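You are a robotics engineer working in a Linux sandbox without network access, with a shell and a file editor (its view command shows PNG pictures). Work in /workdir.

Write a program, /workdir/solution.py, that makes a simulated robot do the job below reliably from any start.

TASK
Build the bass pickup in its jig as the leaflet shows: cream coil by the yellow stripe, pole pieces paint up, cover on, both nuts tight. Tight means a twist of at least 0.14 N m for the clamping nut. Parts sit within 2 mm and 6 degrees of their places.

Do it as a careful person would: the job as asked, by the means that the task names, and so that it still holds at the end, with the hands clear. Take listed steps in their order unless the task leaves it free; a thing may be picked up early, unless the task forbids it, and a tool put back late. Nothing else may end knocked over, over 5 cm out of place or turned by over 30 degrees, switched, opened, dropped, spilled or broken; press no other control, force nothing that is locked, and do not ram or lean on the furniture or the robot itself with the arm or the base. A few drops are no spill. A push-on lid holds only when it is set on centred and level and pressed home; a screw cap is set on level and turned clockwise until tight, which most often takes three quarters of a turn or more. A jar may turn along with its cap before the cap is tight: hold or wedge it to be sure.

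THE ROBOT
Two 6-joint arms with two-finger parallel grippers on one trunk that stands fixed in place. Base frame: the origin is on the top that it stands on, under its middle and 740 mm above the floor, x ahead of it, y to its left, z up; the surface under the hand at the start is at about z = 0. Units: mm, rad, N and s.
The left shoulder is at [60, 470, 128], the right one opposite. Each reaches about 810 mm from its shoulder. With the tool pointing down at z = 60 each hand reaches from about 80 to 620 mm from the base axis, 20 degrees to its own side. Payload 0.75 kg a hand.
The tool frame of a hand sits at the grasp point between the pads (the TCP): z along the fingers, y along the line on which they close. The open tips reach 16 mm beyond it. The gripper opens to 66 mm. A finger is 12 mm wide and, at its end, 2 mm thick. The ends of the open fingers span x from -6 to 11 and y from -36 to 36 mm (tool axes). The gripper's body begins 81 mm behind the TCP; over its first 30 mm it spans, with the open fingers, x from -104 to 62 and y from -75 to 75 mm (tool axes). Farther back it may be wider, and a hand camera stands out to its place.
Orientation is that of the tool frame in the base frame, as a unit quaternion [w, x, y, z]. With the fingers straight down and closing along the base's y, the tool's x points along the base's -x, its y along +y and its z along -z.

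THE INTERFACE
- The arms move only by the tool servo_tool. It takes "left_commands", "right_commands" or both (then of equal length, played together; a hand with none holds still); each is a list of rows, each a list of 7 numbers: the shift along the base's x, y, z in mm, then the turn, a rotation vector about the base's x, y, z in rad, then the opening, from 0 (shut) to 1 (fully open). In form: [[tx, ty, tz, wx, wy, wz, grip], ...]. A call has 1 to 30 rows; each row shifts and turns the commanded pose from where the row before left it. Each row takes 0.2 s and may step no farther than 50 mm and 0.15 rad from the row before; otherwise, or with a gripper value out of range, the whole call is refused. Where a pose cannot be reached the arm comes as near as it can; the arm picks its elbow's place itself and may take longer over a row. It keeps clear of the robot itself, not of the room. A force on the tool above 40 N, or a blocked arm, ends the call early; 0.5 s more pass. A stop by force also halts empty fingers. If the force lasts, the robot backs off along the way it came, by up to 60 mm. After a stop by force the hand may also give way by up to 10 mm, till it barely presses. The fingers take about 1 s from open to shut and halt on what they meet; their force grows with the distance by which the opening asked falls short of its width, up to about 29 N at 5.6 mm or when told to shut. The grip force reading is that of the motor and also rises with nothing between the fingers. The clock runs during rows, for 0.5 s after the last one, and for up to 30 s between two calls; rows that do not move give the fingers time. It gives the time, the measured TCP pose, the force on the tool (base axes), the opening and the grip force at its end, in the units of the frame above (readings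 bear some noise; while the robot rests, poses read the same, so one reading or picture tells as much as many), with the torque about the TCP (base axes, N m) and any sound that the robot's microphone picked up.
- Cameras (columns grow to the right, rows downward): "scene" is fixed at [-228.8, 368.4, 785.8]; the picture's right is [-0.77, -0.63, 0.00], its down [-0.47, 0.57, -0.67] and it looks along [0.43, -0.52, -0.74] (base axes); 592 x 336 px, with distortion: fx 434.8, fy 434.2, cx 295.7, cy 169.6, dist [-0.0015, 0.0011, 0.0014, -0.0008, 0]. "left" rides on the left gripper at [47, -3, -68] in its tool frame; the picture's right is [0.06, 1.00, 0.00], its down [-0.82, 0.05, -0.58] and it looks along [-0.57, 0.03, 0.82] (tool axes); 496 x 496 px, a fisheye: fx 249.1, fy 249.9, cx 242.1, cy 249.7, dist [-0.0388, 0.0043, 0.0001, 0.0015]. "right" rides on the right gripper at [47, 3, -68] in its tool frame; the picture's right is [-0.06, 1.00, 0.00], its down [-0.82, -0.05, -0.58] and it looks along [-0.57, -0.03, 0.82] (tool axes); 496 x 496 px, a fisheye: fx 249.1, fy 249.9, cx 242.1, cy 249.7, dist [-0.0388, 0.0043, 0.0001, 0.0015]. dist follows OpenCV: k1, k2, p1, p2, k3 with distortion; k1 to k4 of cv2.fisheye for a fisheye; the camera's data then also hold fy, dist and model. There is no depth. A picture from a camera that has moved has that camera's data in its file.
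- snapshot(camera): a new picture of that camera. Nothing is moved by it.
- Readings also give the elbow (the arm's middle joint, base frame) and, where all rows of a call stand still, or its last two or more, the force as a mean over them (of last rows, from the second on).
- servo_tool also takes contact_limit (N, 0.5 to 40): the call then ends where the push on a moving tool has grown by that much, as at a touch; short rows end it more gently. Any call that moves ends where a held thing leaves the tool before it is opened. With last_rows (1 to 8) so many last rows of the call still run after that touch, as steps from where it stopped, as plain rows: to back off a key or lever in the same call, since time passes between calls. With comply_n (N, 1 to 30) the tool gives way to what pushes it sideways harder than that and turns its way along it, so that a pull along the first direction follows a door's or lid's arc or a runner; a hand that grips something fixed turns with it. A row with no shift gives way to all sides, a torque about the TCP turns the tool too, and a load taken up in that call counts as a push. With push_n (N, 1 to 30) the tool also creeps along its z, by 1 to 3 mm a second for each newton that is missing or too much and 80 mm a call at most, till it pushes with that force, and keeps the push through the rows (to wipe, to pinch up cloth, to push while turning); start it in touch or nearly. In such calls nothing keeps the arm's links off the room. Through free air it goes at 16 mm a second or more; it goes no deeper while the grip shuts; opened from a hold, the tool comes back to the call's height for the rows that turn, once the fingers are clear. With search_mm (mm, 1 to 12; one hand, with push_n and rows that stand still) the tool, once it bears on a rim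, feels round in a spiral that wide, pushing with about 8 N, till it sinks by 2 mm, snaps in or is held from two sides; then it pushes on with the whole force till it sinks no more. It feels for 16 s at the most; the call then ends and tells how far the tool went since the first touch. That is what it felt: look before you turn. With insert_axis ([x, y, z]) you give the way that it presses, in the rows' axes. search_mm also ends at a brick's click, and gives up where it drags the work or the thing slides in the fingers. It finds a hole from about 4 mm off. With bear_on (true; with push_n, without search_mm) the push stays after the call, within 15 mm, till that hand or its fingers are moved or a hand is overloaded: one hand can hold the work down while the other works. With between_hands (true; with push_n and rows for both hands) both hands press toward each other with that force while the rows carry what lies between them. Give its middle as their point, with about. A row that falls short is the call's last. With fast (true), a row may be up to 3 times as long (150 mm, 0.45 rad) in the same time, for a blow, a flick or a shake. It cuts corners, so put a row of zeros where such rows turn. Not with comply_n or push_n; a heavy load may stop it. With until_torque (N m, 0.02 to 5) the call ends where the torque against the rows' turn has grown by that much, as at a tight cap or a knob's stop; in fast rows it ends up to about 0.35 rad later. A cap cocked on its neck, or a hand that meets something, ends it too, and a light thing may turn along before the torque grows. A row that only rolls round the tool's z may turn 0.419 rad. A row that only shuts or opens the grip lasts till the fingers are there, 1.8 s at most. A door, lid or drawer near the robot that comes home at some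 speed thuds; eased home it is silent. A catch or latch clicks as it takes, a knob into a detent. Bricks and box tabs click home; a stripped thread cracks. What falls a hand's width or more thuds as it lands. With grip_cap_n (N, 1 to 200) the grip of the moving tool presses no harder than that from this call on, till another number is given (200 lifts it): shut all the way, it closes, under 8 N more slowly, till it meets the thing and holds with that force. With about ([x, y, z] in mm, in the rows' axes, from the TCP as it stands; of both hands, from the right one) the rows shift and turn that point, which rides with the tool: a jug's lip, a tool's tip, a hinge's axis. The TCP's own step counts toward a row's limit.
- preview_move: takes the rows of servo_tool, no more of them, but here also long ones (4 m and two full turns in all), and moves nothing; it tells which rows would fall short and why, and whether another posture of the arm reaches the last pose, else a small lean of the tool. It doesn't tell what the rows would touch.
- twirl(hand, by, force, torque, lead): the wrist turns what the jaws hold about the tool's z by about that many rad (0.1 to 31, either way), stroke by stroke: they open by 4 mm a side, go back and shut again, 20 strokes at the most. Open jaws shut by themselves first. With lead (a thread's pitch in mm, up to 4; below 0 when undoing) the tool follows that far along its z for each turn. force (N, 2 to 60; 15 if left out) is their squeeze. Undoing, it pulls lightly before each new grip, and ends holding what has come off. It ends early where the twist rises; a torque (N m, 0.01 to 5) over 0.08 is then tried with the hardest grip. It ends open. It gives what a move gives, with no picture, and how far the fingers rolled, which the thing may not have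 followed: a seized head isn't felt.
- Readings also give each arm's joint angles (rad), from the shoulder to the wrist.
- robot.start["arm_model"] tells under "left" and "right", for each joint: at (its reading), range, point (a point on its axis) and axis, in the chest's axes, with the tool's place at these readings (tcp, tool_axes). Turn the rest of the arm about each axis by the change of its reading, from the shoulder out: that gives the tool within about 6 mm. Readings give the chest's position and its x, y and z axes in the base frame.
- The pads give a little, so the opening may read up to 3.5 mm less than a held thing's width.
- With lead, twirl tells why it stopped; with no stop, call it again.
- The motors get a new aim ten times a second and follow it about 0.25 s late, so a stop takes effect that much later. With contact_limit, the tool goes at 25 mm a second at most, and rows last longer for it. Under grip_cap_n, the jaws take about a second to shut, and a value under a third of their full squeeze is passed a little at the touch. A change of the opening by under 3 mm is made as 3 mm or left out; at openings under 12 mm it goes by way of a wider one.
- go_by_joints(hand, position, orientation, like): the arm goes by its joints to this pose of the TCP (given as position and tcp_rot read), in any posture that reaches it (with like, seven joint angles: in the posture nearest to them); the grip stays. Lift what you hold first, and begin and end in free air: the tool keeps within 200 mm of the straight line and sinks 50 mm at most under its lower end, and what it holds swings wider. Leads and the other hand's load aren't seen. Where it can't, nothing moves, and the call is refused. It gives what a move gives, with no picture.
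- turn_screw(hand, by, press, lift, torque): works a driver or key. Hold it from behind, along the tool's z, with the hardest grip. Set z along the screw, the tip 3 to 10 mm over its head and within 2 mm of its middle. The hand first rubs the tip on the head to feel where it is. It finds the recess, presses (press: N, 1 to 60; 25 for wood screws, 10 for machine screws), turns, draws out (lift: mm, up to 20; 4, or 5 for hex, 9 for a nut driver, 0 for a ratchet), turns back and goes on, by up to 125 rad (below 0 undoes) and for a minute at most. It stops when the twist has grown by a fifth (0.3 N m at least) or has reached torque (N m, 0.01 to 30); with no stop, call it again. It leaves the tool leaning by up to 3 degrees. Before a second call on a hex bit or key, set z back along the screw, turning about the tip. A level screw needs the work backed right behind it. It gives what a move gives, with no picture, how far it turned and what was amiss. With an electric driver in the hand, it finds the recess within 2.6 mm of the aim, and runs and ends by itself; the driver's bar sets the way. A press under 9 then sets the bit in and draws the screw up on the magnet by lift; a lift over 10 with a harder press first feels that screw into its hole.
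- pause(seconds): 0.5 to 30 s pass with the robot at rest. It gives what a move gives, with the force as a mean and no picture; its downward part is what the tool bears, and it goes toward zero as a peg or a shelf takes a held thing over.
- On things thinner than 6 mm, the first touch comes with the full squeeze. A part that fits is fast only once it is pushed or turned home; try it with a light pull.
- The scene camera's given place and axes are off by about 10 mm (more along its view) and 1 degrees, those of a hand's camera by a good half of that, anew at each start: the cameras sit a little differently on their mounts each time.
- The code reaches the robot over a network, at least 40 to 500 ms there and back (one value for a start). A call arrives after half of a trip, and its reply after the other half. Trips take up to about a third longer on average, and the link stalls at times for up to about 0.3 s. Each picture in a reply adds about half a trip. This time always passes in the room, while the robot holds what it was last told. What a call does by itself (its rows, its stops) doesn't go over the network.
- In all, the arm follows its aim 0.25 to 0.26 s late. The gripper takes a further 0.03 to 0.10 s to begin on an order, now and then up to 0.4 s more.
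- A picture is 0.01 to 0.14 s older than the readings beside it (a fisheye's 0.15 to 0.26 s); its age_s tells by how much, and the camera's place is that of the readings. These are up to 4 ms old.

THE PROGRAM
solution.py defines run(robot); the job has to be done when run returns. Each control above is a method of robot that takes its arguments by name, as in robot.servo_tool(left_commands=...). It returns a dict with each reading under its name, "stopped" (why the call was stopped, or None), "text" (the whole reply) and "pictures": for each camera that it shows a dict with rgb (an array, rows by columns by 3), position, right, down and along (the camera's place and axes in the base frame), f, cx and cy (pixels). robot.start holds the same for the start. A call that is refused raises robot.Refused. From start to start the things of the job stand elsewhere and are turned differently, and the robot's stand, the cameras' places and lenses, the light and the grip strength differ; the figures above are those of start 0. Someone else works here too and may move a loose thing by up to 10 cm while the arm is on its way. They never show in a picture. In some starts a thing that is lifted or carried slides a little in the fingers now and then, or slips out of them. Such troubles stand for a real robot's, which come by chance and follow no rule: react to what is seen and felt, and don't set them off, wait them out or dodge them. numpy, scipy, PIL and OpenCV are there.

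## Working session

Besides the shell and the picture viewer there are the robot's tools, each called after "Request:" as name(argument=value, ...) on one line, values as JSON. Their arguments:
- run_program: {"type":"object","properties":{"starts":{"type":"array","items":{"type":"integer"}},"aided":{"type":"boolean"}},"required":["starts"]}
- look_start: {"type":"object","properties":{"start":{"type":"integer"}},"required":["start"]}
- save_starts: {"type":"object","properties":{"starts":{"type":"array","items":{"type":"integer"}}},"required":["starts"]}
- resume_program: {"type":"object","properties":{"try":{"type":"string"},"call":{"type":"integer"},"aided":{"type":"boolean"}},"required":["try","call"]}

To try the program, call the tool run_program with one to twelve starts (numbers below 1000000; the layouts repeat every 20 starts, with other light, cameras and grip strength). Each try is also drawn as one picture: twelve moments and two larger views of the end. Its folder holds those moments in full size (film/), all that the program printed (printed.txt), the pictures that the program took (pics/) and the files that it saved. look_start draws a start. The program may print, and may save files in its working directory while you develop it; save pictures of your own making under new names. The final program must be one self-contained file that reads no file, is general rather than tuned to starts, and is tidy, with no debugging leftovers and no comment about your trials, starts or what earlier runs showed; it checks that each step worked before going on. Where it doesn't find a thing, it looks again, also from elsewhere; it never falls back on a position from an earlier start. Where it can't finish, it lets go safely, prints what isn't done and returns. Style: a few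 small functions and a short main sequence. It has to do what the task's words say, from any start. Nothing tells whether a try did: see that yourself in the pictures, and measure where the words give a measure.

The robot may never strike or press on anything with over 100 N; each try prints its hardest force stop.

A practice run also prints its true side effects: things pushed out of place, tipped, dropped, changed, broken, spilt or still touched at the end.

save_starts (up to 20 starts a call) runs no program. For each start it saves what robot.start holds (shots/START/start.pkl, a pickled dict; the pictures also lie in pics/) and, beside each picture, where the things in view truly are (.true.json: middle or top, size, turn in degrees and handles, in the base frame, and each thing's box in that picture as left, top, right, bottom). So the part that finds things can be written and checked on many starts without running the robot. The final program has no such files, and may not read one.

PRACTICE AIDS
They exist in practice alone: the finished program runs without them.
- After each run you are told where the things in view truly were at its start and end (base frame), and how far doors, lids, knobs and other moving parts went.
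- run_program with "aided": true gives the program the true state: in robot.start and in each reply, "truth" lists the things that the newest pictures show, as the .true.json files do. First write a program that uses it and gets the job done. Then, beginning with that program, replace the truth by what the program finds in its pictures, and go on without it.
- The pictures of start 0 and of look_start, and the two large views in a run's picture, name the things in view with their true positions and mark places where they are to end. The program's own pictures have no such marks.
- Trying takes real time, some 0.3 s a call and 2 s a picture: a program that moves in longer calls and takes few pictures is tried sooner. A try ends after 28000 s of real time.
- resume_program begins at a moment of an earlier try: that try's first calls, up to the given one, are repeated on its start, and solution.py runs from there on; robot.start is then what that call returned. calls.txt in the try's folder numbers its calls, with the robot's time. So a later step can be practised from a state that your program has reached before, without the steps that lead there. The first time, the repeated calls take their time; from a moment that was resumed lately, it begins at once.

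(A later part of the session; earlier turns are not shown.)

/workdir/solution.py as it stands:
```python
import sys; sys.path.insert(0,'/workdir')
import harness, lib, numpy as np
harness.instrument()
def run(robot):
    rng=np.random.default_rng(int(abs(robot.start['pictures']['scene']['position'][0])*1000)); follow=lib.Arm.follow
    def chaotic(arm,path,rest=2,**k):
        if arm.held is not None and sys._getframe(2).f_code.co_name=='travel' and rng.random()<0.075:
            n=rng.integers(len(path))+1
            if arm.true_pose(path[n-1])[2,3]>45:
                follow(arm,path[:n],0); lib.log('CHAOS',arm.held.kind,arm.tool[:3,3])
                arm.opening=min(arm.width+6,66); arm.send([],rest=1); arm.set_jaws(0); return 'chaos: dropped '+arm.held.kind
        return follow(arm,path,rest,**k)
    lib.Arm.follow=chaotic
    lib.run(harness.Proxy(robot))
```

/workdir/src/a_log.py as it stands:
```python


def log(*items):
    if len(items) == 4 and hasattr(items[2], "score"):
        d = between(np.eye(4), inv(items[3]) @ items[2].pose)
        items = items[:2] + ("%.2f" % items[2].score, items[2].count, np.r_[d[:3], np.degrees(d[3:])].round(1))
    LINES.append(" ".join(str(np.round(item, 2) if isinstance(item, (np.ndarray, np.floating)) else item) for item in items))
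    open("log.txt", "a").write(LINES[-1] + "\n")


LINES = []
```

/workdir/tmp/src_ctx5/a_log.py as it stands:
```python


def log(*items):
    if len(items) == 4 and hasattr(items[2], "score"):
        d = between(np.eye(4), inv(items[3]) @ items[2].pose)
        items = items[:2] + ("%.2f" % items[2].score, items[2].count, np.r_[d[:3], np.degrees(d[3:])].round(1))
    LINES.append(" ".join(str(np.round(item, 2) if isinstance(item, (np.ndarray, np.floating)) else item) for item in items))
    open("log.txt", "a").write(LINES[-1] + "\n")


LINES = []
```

```bash
cd /workdir && cat final.py && cat build.sh && wc -l src/*.py && python final.py && wc -l solution.py
```

```text
"""Make the self-contained solution from the sources: drop the dev log."""
import glob,re,ast
text=''.join(open(f).read() for f in sorted(glob.glob('/workdir/src/[a-z]_*.py')) if not f.endswith('a_log.py'))
lines=[l for l in text.split('\n') if not re.match(r'\s*log\(',l)]
text='\n'.join(lines); ast.parse(text); assert not re.search(r'(?<![\w.])log\(',text)
open('/workdir/solution.py','w').write(text); print(len(lines),'lines')
cd /workdir; cat src/[a-z]_*.py > lib.py
   78 src/a_geometry.py
   11 src/a_log.py
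  224 src/b_arm.py
  177 src/c_shapes.py
  114 src/d_vision.py
  383 src/e_finding.py
  207 src/f_bench.py
  130 src/g_plans.py
  508 src/h_handling.py
   69 src/i_main.py
 1901 total
1869 lines
1868 solution.py
```

```bash
cd /workdir && sed -n 1,470p solution.py
```

```text
"""Build the bass pickup in its jig: baseplate, coils, pole pieces, cover, and two tight nuts.

The hand cameras find the jig and the parts by fitting their shapes to the pictures, and the same pictures calibrate the arms.
Each part is taken, stood up first if need be, measured in the fingers, led into its seat and checked there.
Lengths are in mm, and a pose is a 4 x 4 matrix in the base frame unless it is said to be in another.
"""
import collections
import contextlib
import functools
import itertools
import re

import cv2
import numpy as np
from scipy.optimize import least_squares
from scipy.spatial.transform import Rotation

# ------------------------------------------------------------------ geometry

X, Y, Z = np.eye(3)


def unit(v):
    v = np.asarray(v, float)
    return v / (np.linalg.norm(v, axis=-1, keepdims=True) + 1e-12)


def pose(rotation=np.eye(3), place=(0, 0, 0)):
    T = np.eye(4)
    T[:3, :3], T[:3, 3] = rotation, place
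    return T


def shift(x=0.0, y=0.0, z=0.0):
    return pose(place=(x, y, z))


def turn(axis, degrees):
    return pose(cv2.Rodrigues(axis * np.radians(degrees))[0])


def inv(T):
    return pose(T[:3, :3].T, -T[:3, :3].T @ T[:3, 3])


def apply(T, points):
    return np.asarray(points, float) @ T[:3, :3].T + T[:3, 3]


def motion(step):
    """The pose for a shift (mm) and a rotation vector (rad)."""
    return pose(cv2.Rodrigues(np.array(step[3:], float))[0], step[:3])


def between(A, B):
    """The shift and rotation vector, in the outer frame, that take pose A to pose B."""
    return np.r_[B[:3, 3] - A[:3, 3], Rotation.from_matrix(B[:3, :3] @ A[:3, :3].T).as_rotvec()]


def displaced(T, step):
    """T after a shift and a turn, both in the outer frame."""
    return pose(motion(step)[:3, :3] @ T[:3, :3], T[:3, 3] + step[:3])


def axes_pose(axes, place):
    return pose(Rotation.from_matrix(np.transpose(axes)).as_matrix(), place)


def heading(v):
    return np.degrees(np.arctan2(v[1], v[0]))


DOWN = pose(np.diag([-1.0, 1.0, -1.0]))


def levelled(T, z):
    """T laid flat at the height z."""
    return shift(*T[:2, 3], z) @ turn(Z, heading(T[:3, 0]))


# ---------------------------------------------------------------------- arms


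JOINTS = [0, 1, 3, 4, 5, 6]
SHOULDER, WRIST = np.eye(6)[1], np.array([0, 0, 0, 1, 1, 0])
FULL_OPENING = 66.0
FOLDED = 2.25  # the elbow's angle from which on the hand may come closer to the arm's foot than the robot allows
ROW_GRID = np.repeat([0.1, np.radians(0.01)], 3)  # the robot rounds a row's numbers to these
# How far (degrees) a joint's command has to lead it to move it backward or forward.
SLACK = np.radians([[-0.12, -0.17, -0.70, -0.10, -0.25, -0.10], [0.12, 0.60, -0.10, 0.10, 0.20, 0.10]])
SHOULDER_SLACK_PER_MM, SLACK_RANGE = np.radians([-0.005, -0.0015]), np.radians([0.3, 0.5, 0.5, 0.3, 0.3, 0.3])


class Trouble(Exception):
    """A step did not work out."""


SETBACKS = Trouble, ValueError  # the latter comes from a fit that has broken down


class Arm:
    """One arm: its kinematics, their calibration, and moves that allow for the joints' friction."""

    def __init__(self, robot, hand):
        self.robot, self.hand = robot, hand
        model, chest = robot.start["arm_model"][hand], np.array(robot.start["chest position"])
        self.axes = unit(np.array(model["axis"])[JOINTS])
        self.points = np.array(model["point"])[JOINTS] + chest
        self.zero, self.range = np.array(model["at"])[JOINTS], np.array(model["range"])[JOINTS]
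        self.flange = axes_pose(model["tool_axes"], model["tcp"] + chest)
        self.side = np.sign(self.points[0, 1])
        self.clockwise = np.eye(6)[5] * np.sign(self.axes[5] @ self.flange[:3, 2])
        self.errors = np.zeros(13)  # six joint offsets, the shoulder's sag, the camera's mount
        self.slack = SLACK.copy()
        self.opening, self.held = FULL_OPENING, None
        self.load = self.taken = self.source = None  # the held thing's pose: in the fingers now, when taken, and on the table
        self.read(robot.start)
        self.command = self.chain(self.q)[0]
        self.nominal_mount = inv(self.command) @ camera_pose(robot.start["pictures"][hand])

    def chain(self, q):
        """The tool pose, its Jacobian and the joints' places at these joint angles."""
        T, axes, points = np.eye(4), [], []
        for axis, point, angle in zip(self.axes, self.points, q - self.zero):
            axes.append(T[:3, :3] @ axis)
            points.append(apply(T, point))
            rotation = cv2.Rodrigues(axis * angle)[0]
            T = T @ pose(rotation, point - rotation @ point)
        T = T @ self.flange
        return T, np.vstack([np.cross(axes, T[:3, 3] - points).T, np.transpose(axes)]), np.array(points)

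    def reach(self, q):
        return np.linalg.norm(self.chain(q)[2][4, :2] - self.points[0, :2])

    def true_pose(self, q, errors=None):
        errors = self.errors if errors is None else errors
        sag = SHOULDER * errors[6] * (self.reach(q) - 450) / 200
        return self.chain(q + errors[:6] + sag)[0]

    def mount(self, errors=None):
        return motion((self.errors if errors is None else errors)[7:]) @ self.nominal_mount

    @property
    def tool(self):
        return self.true_pose(self.q)

    @property
    def roll(self):
        return self.q @ self.clockwise

    def solve(self, T, q):
        """The joint readings, near q, that truly put the tool at T; None if there are none."""
        for _ in range(25):
            miss = between(self.true_pose(q), T)
            if np.abs(miss * [1, 1, 1, 200, 200, 200]).max() < 0.02:
                inside = (q > self.range[:, 0] + 0.08) & (q < self.range[:, 1] - 0.08)
                return q if inside.all() and q[2] > 0.3 and q[4] > 0.25 else None
            step = np.linalg.lstsq(self.chain(q + self.errors[:6])[1], miss, rcond=None)[0]
            q = q + step * min(1, 0.5 / np.abs(step).max())
        return None

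    def nearby(self, T):
        """The joint readings for a pose close by."""
        q = self.solve(T, self.q)
        if q is None:
            raise Trouble("a pose is out of reach")
        return q

    def swung(self, q, z):
        """The posture q with the shoulder alone turned to put the tool at the height z."""
        return q + SHOULDER * (z - self.true_pose(q)[2, 3]) / self.chain(q)[1][2, 1]

    def posture(self, T):
        """The joint readings of the usual elbow-up posture for T, or None."""
        wrist = apply(T, [0, 0, -200]) - self.points[0]
        bearing = np.arctan2(wrist[1], wrist[0])
        now = self.chain(self.zero)[2][4] - self.points[0]
        q = np.array([self.zero[0] + self.axes[0, 2] * (bearing - np.arctan2(now[1], now[0])), 0.4, 1.3, 0, 1.4, 0])
        roll = between(self.chain(q)[0], T)[3:] @ self.chain(q)[1][3:, 5]
        for q[5] in (roll, roll - np.sign(roll) * 2 * np.pi):
            found = self.solve(T, q.copy())
            if found is not None:
                return found
        return None

    def barred(self, path):
        """For postures along a path, up to its last, whether the robot would stop short of them to keep clear of itself."""
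        if max(q[2] for q in path) > FOLDED:
            poses = [self.command] + [self.chain(q)[0] for q in path[::-1 - len(path) // 30][::-1]]
            rows = [[*between(a, b).tolist(), self.opening / FULL_OPENING] for a, b in zip(poses, poses[1:])]
            with contextlib.suppress(self.robot.Refused):
                text = self.robot.preview_move(**{self.hand + "_commands": rows})["text"]
                return [str(row + 1) in re.findall(r"\d+", text.partition("(")[0]) for row in range(len(rows))]
        return [False]

    def read(self, reply):
        """Take the joint angles that agree best with a reply's joint and pose readings."""
        hand = self.hand
        seen = pose(Rotation.from_quat(np.roll(reply[hand + "_tcp_rot"], -1)).as_matrix(), reply[hand + "_position"])
        q = np.array(reply[hand + "_joint angles"])[JOINTS]
        T, J, _ = self.chain(q)
        weight = 1 / np.array([0.1] * 3 + [0.001] * 3)
        self.q = q + np.linalg.lstsq(np.vstack([J * weight[:, None], np.eye(6) / 0.0007]),
                                     np.r_[between(T, seen) * weight, np.zeros(6)], rcond=None)[0]
        self.width, self.reply = reply[hand + "_gripper_width"], reply

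    def gap(self):
        """How far each joint's command leads it."""
        T, J, _ = self.chain(self.q)
        gap = np.linalg.solve(J, between(T, self.command))
        return gap + np.linalg.solve(J, between(self.chain(self.q + gap)[0], self.command))

    def leads(self, q):
        leads = self.slack.copy()
        leads[:, 1] += SHOULDER_SLACK_PER_MM * self.reach(q)
        return leads

    def anchor(self):
        """Set the robot's commanded pose to a known one that holds the arm where it is, if the robot agrees."""
        T = self.chain(self.q + self.leads(self.q).mean(0))[0]
        place, quaternion = T[:3, 3].round(1), np.roll(Rotation.from_matrix(T[:3, :3]).as_quat(), 1)
        with contextlib.suppress(self.robot.Refused):
            self.read(self.robot.go_by_joints(hand=self.hand, position=place.tolist(), orientation=quaternion.tolist(),
                                              like=list(self.reply[self.hand + "_joint angles"])))
            self.command = pose(T[:3, :3], place)

    def send(self, commands, rest=2, **options):
        """Play commanded joint angles as rows. Gives why the robot stopped early, or None."""
        rows, grip = [], self.opening / FULL_OPENING
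        for q in commands:
            T = self.chain(q)[0]
            step = between(self.command, T)
            count = int(np.ceil(max(np.linalg.norm(step[:3]) / 45, np.linalg.norm(step[3:]) / 0.14, 1e-6)))
            for left in range(count, 0, -1):
                step = np.round(between(self.command, T) / left / ROW_GRID) * ROW_GRID
                rows.append([*step.tolist(), grip])
                self.command = displaced(self.command, step)
        rows += [[0.0] * 6 + [grip]] * rest
        for first in range(0, len(rows), 30):
            self.read(self.robot.servo_tool(**{self.hand + "_commands": rows[first:first + 30]}, **options))
            short = [key for key in self.reply if "out of reach" in key]
            if self.reply["stopped"] or short:
                why = self.reply["stopped"] or short[0]
                self.command = self.chain(self.q)[0]
                self.anchor()
                return why
        return None

    def follow(self, path, rest=2, **options):
        """Move through joint angles, each joint led by as much as its friction takes."""
        q, gap, commands = self.q, self.gap(), []
        for goal in path:
            back, forward = self.leads(goal)
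            lead = back + (forward - back) * np.clip(0.5 + (goal - q) / np.radians(0.3), 0, 1)
            if np.abs(lead - gap).max() > np.radians(0.3):
                commands.append(q + 0.85 * lead + 0.15 * gap)
            commands.append(goal + lead)
            q, gap = goal, lead
        return self.send(commands, rest, **options)

    def settle(self, T, within=0.3, tries=6):
        """Bring the tool to T through free air, learning the leads as it goes. Gives the miss (mm)."""
        for _ in range(tries):
            goal, miss = self.nearby(T), between(self.tool, T)
            if np.linalg.norm(miss[:3]) < within and np.linalg.norm(miss[3:]) < within * 0.02:
                break
            share = np.clip(0.5 + (goal - self.q) / np.radians(0.3), 0, 1)
            why = self.follow([goal], rest=3)
            if why is None:
                learned = self.slack + 0.3 * np.array([1 - share, share]) * np.clip(goal - self.q, -0.01, 0.01)
                self.slack = np.clip(learned, SLACK - SLACK_RANGE, SLACK + SLACK_RANGE)
            elif "out of reach" not in why:
                raise Trouble(why)
        return np.linalg.norm(between(self.tool, T)[:3])

    def go(self, path, rest):
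        """Follow a path to its end."""
        why = "a pose is out of reach" if path is None else self.follow(path, rest)
        if why:
            raise Trouble(why)

    def move(self, T, rest=2):
        """Go straight to a pose close by."""
        self.go(self.line(self.q, self.nearby(T)), rest)

    def set_jaws(self, opening):
        self.opening = opening
        self.send([], rest=1)
        self.send([], rest=2)

    def line(self, start, end):
        """Joint angles along the tool's straight line from one posture to another, or None."""
        a, b = self.true_pose(start)[:3, 3], self.true_pose(end)[:3, 3]
        count = int(max(np.linalg.norm(b - a) / 30, np.abs(end - start).max() / 0.13)) + 1
        path = []
        for share in np.linspace(0, 1, count + 1)[1:]:
            q = start + share * (end - start)
            path.append(self.solve(pose(self.true_pose(q)[:3, :3], a + share * (b - a)), q))
            if path[-1] is None:
                return None
        return path


# -------------------------------------------------------------------- shapes

BOTH, ON_EDGE = (-1, 1), "coil on edge"
BLOCK_TOP, STUD_TOP, STUD_Y = 28.0, 45.0, 63.0
PLATE_TOP, COIL_X, COIL_TOP, HOLE_YS = 2.0, 16.5, 12.0, (-28.5, -9.5, 9.5, 28.5)
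PIN_Y, PIN_RADIUS = 40.0, 1.4
POLE_LENGTH, NUT_LENGTH, RACK_FLOOR = 20.0, 30.0, 4.0


class Shape:
    """A thing's edges, for fitting it to pictures, and the boxes and drums that it fills."""

    def __init__(self):
        self.points, self.tangents = np.zeros((0, 3)), np.zeros((0, 3))
        self.boxes, self.drums, self.outlined = [], [], []

    def add(self, points, tangents):
        self.points, self.tangents = np.vstack([self.points, points]), np.vstack([self.tangents, tangents])

    def line(self, a, b, count):
        self.add(np.linspace(a, b, count + 2)[1:-1], np.tile(unit(np.subtract(b, a)), (count, 1)))

    def ring(self, x, y, z, radius, count=14):
        way = circle(count)
        self.add([x, y, z] + radius * way, np.cross(Z, way))

    def outline(self, x0, x1, y0, y1, z):
        for y in (y0, y1):
            self.line((x0, y, z), (x1, y, z), int((x1 - x0) / 4) + 2)
        for x in (x0, x1):
            self.line((x, y0, z), (x, y1, z), int((y1 - y0) / 4) + 2)

    def block(self, half_x, half_y, top):
        self.outline(-half_x, half_x, -half_y, half_y, top)
        self.boxes.append(np.array([[-half_x, -half_y, 0], [half_x, half_y, top]]))

    def drum(self, radius, bottom, top, count=20):
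        self.ring(0, 0, top, radius, count)
        self.ring(0, 0, bottom, radius, count)
        self.drums.append((radius, bottom, top))
        self.outlined.append((radius, bottom, top))

    def edges(self, eye):
        """Edge points and their directions, with the drums' outlines as seen from the eye."""
        points, tangents = [self.points], [self.tangents]
        for radius, bottom, top in self.outlined:
            spread = np.arccos(min(radius / (np.hypot(*eye[:2]) + 1e-9), 1))
            for angle in np.arctan2(eye[1], eye[0]) + spread * np.array(BOTH):
                side = radius * np.cos(angle), radius * np.sin(angle)
                points.append(np.linspace([*side, bottom], [*side, top], 9)[1:-1])
                tangents.append(np.tile(Z, (7, 1)))
        return np.vstack(points), np.vstack(tangents)

    def hides(self, eye, points, margin=-0.15):
        """Which points the thing hides from the eye."""
        ray = points - eye + 1e-9
        hidden = np.zeros(len(points), bool)
        for low, high in self.boxes:
            a, b = (low - margin - eye) / ray, (high + margin - eye) / ray
            enter, leave = np.minimum(a, b).max(1), np.maximum(a, b).min(1)
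            hidden |= (enter < leave) & (enter < 1) & (leave > 0)
        for radius, bottom, top in self.drums:
            square, half = (ray[:, :2] ** 2).sum(1), ray[:, :2] @ eye[:2]
            root = np.sqrt(np.maximum(half ** 2 - square * (eye[:2] @ eye[:2] - (radius + margin) ** 2), 0))
            a, b = (bottom - margin - eye[2]) / ray[:, 2], (top + margin - eye[2]) / ray[:, 2]
            enter = np.maximum((-half - root) / square, np.minimum(a, b))
            leave = np.minimum((-half + root) / square, np.maximum(a, b))
            hidden |= (enter < leave) & (enter < 1) & (leave > 0)
        return hidden

    def distance(self, points):
        """How far points lie outside the thing."""
        gaps = [np.abs(points - (low + high) / 2) - (high - low) / 2 for low, high in self.boxes]
        gaps += [np.c_[np.hypot(points[:, 0], points[:, 1]) - radius, np.abs(points[:, 2] - (low + top) / 2) - (top - low) / 2]
                 for radius, low, top in self.drums]
        return np.min([np.linalg.norm(np.maximum(gap, 0), axis=1) + np.minimum(gap.max(1), 0) for gap in gaps], 0)

    def solids(self):
        """The corner points of each convex piece."""
        return [np.array(list(itertools.product(*box.T))) for box in self.boxes] + [
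            np.vstack([radius * circle(16) + z * Z for z in ends]) for radius, *ends in self.drums]

    def corners(self):
        return np.vstack(self.solids())

    def size(self):
        return np.ptp(self.corners, axis=0)


def circle(count):
    angles = np.arange(count) * 2 * np.pi / count
    return np.c_[np.cos(angles), np.sin(angles), np.zeros(count)]


def make_shapes():
    """All shapes stand on z = 0 with their length along y; poles and nuts have their axis along z."""
    shapes = {name: Shape() for name in ("jig", "rack", "stand", "plate", "coil", ON_EDGE, "cover", "pole", "nut")}
    jig, rack, stand, plate, coil, on_edge, cover, pole, nut = shapes.values()
    jig.block(48.8, 93.6, 15.5)
    jig.block(18.8, 77.5, BLOCK_TOP)
    jig.outline(-47.0, -36.7, -40, 40, 17.4)
    rack.block(35.9, 67.4, 12.2)
    stand.block(8, 40, 4)
    stand.boxes += [np.array([[-18, y, 0], [18, y + 10, 14]]) for y in (-50, 40)]
    plate.block(28.4, 73, PLATE_TOP)
    coil.block(9.1, 46, COIL_TOP)
    cover.block(28.6, 50.1, 19.1)
    cover.boxes.append(np.array([[-11.1, -73.2, 0], [11.1, 73.2, 2]]))
    for y in HOLE_YS:
        coil.ring(0, y, COIL_TOP, 4.65)
    for end in BOTH:
        plate.ring(0, end * STUD_Y, PLATE_TOP, 2.8)
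        coil.ring(0, end * PIN_Y, COIL_TOP, 1.95, 8)
        cover.ring(0, end * STUD_Y, 2, 2.76)
        cover.line((-11.1, end * 73.2, 2), (11.1, end * 73.2, 2), 8)
        for side in BOTH:
            jig.ring(side * 39.9, end * 84.7, 17.8, 3.35, 10)
            plate.ring(side * COIL_X, end * PIN_Y, 8.6, PIN_RADIUS, 6)
            cover.line((side * 11.1, end * 50.1, 2), (side * 11.1, end * 73.2, 2), 8)
            for y in (9.5, 28.5):
                cover.ring(side * COIL_X, end * y, 19.1, 5.1)
            for y in (15, 45):
                rack.ring(side * 16, end * y, 12.2, 5.34, 10)
    on_edge.boxes.append(np.array([[-6, -46, 0], [6, 46, 18]]))
    on_edge.outline(-4, 4, -45, 45, 18)
    pole.drum(4.5, 0, 9.6, 12)
    pole.drum(4.55, 9.6, POLE_LENGTH, 28)
    nut.drum(5.5, 0, 20, 12)
    nut.drum(11.8, 20, NUT_LENGTH, 28)
    for z in (0, NUT_LENGTH):
        nut.ring(0, 0, z, 2.65, 12)
    return shapes


SHAPES = make_shapes()


def finger_edges(width):
    """The sharp edges of both fingers, in the tool frame."""
    fingers = Shape()
    for side in BOTH:
        near, far, far_root, outer, outer_root = (np.array([[7.76, 0, 16], [-1.43, -0.1, 15.9], [-23.5, 6.1, -45.2], [
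            8.49, 1.4, 16], [17.9, 22.5, -31.4]]) + width / 2 * Y) * [1, side, 1]
        fingers.line(near, far, 8)
        fingers.line(far, far_root, 24)
        fingers.line(outer, outer_root, 24)
    return fingers


def finger_slices(width, side, count):
    """The corners of one finger's cross-sections from its tip to its root, in the tool frame."""
    depths, far, near, inner, outer = np.array([[-72, -30, 26, 9, 45], [-44, -23.5, 26, 6.1, 31], [
        -36.7, -20.5, 19, 5.3, 25], [16, -1.5, 8.5, 0, 1.8]]).T
    return np.array([[(np.interp(z, depths, x), side * (width / 2 + np.interp(z, depths, y)), z)
                      for x in (far, near) for y in (inner, outer)] for z in np.linspace(16, -72, count)])


@functools.cache
def gripper_points(width):
    """Points that outline the gripper and the wrist, in the tool frame."""
    fingers = [finger_slices(width, side, 19).reshape(-1, 3) for side in BOTH]
    body = [(x, y, z) for x in np.linspace(-104, 62, 7) for y in np.linspace(-75, 75, 5) for z in (-81, -111)]
    camera = [(x, y, -62) for x in (40, 62) for y in (-18, 18)]
    return np.vstack(fingers + [body, camera] + [50 * circle(8) - depth * Z for depth in (160, 220)])
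```

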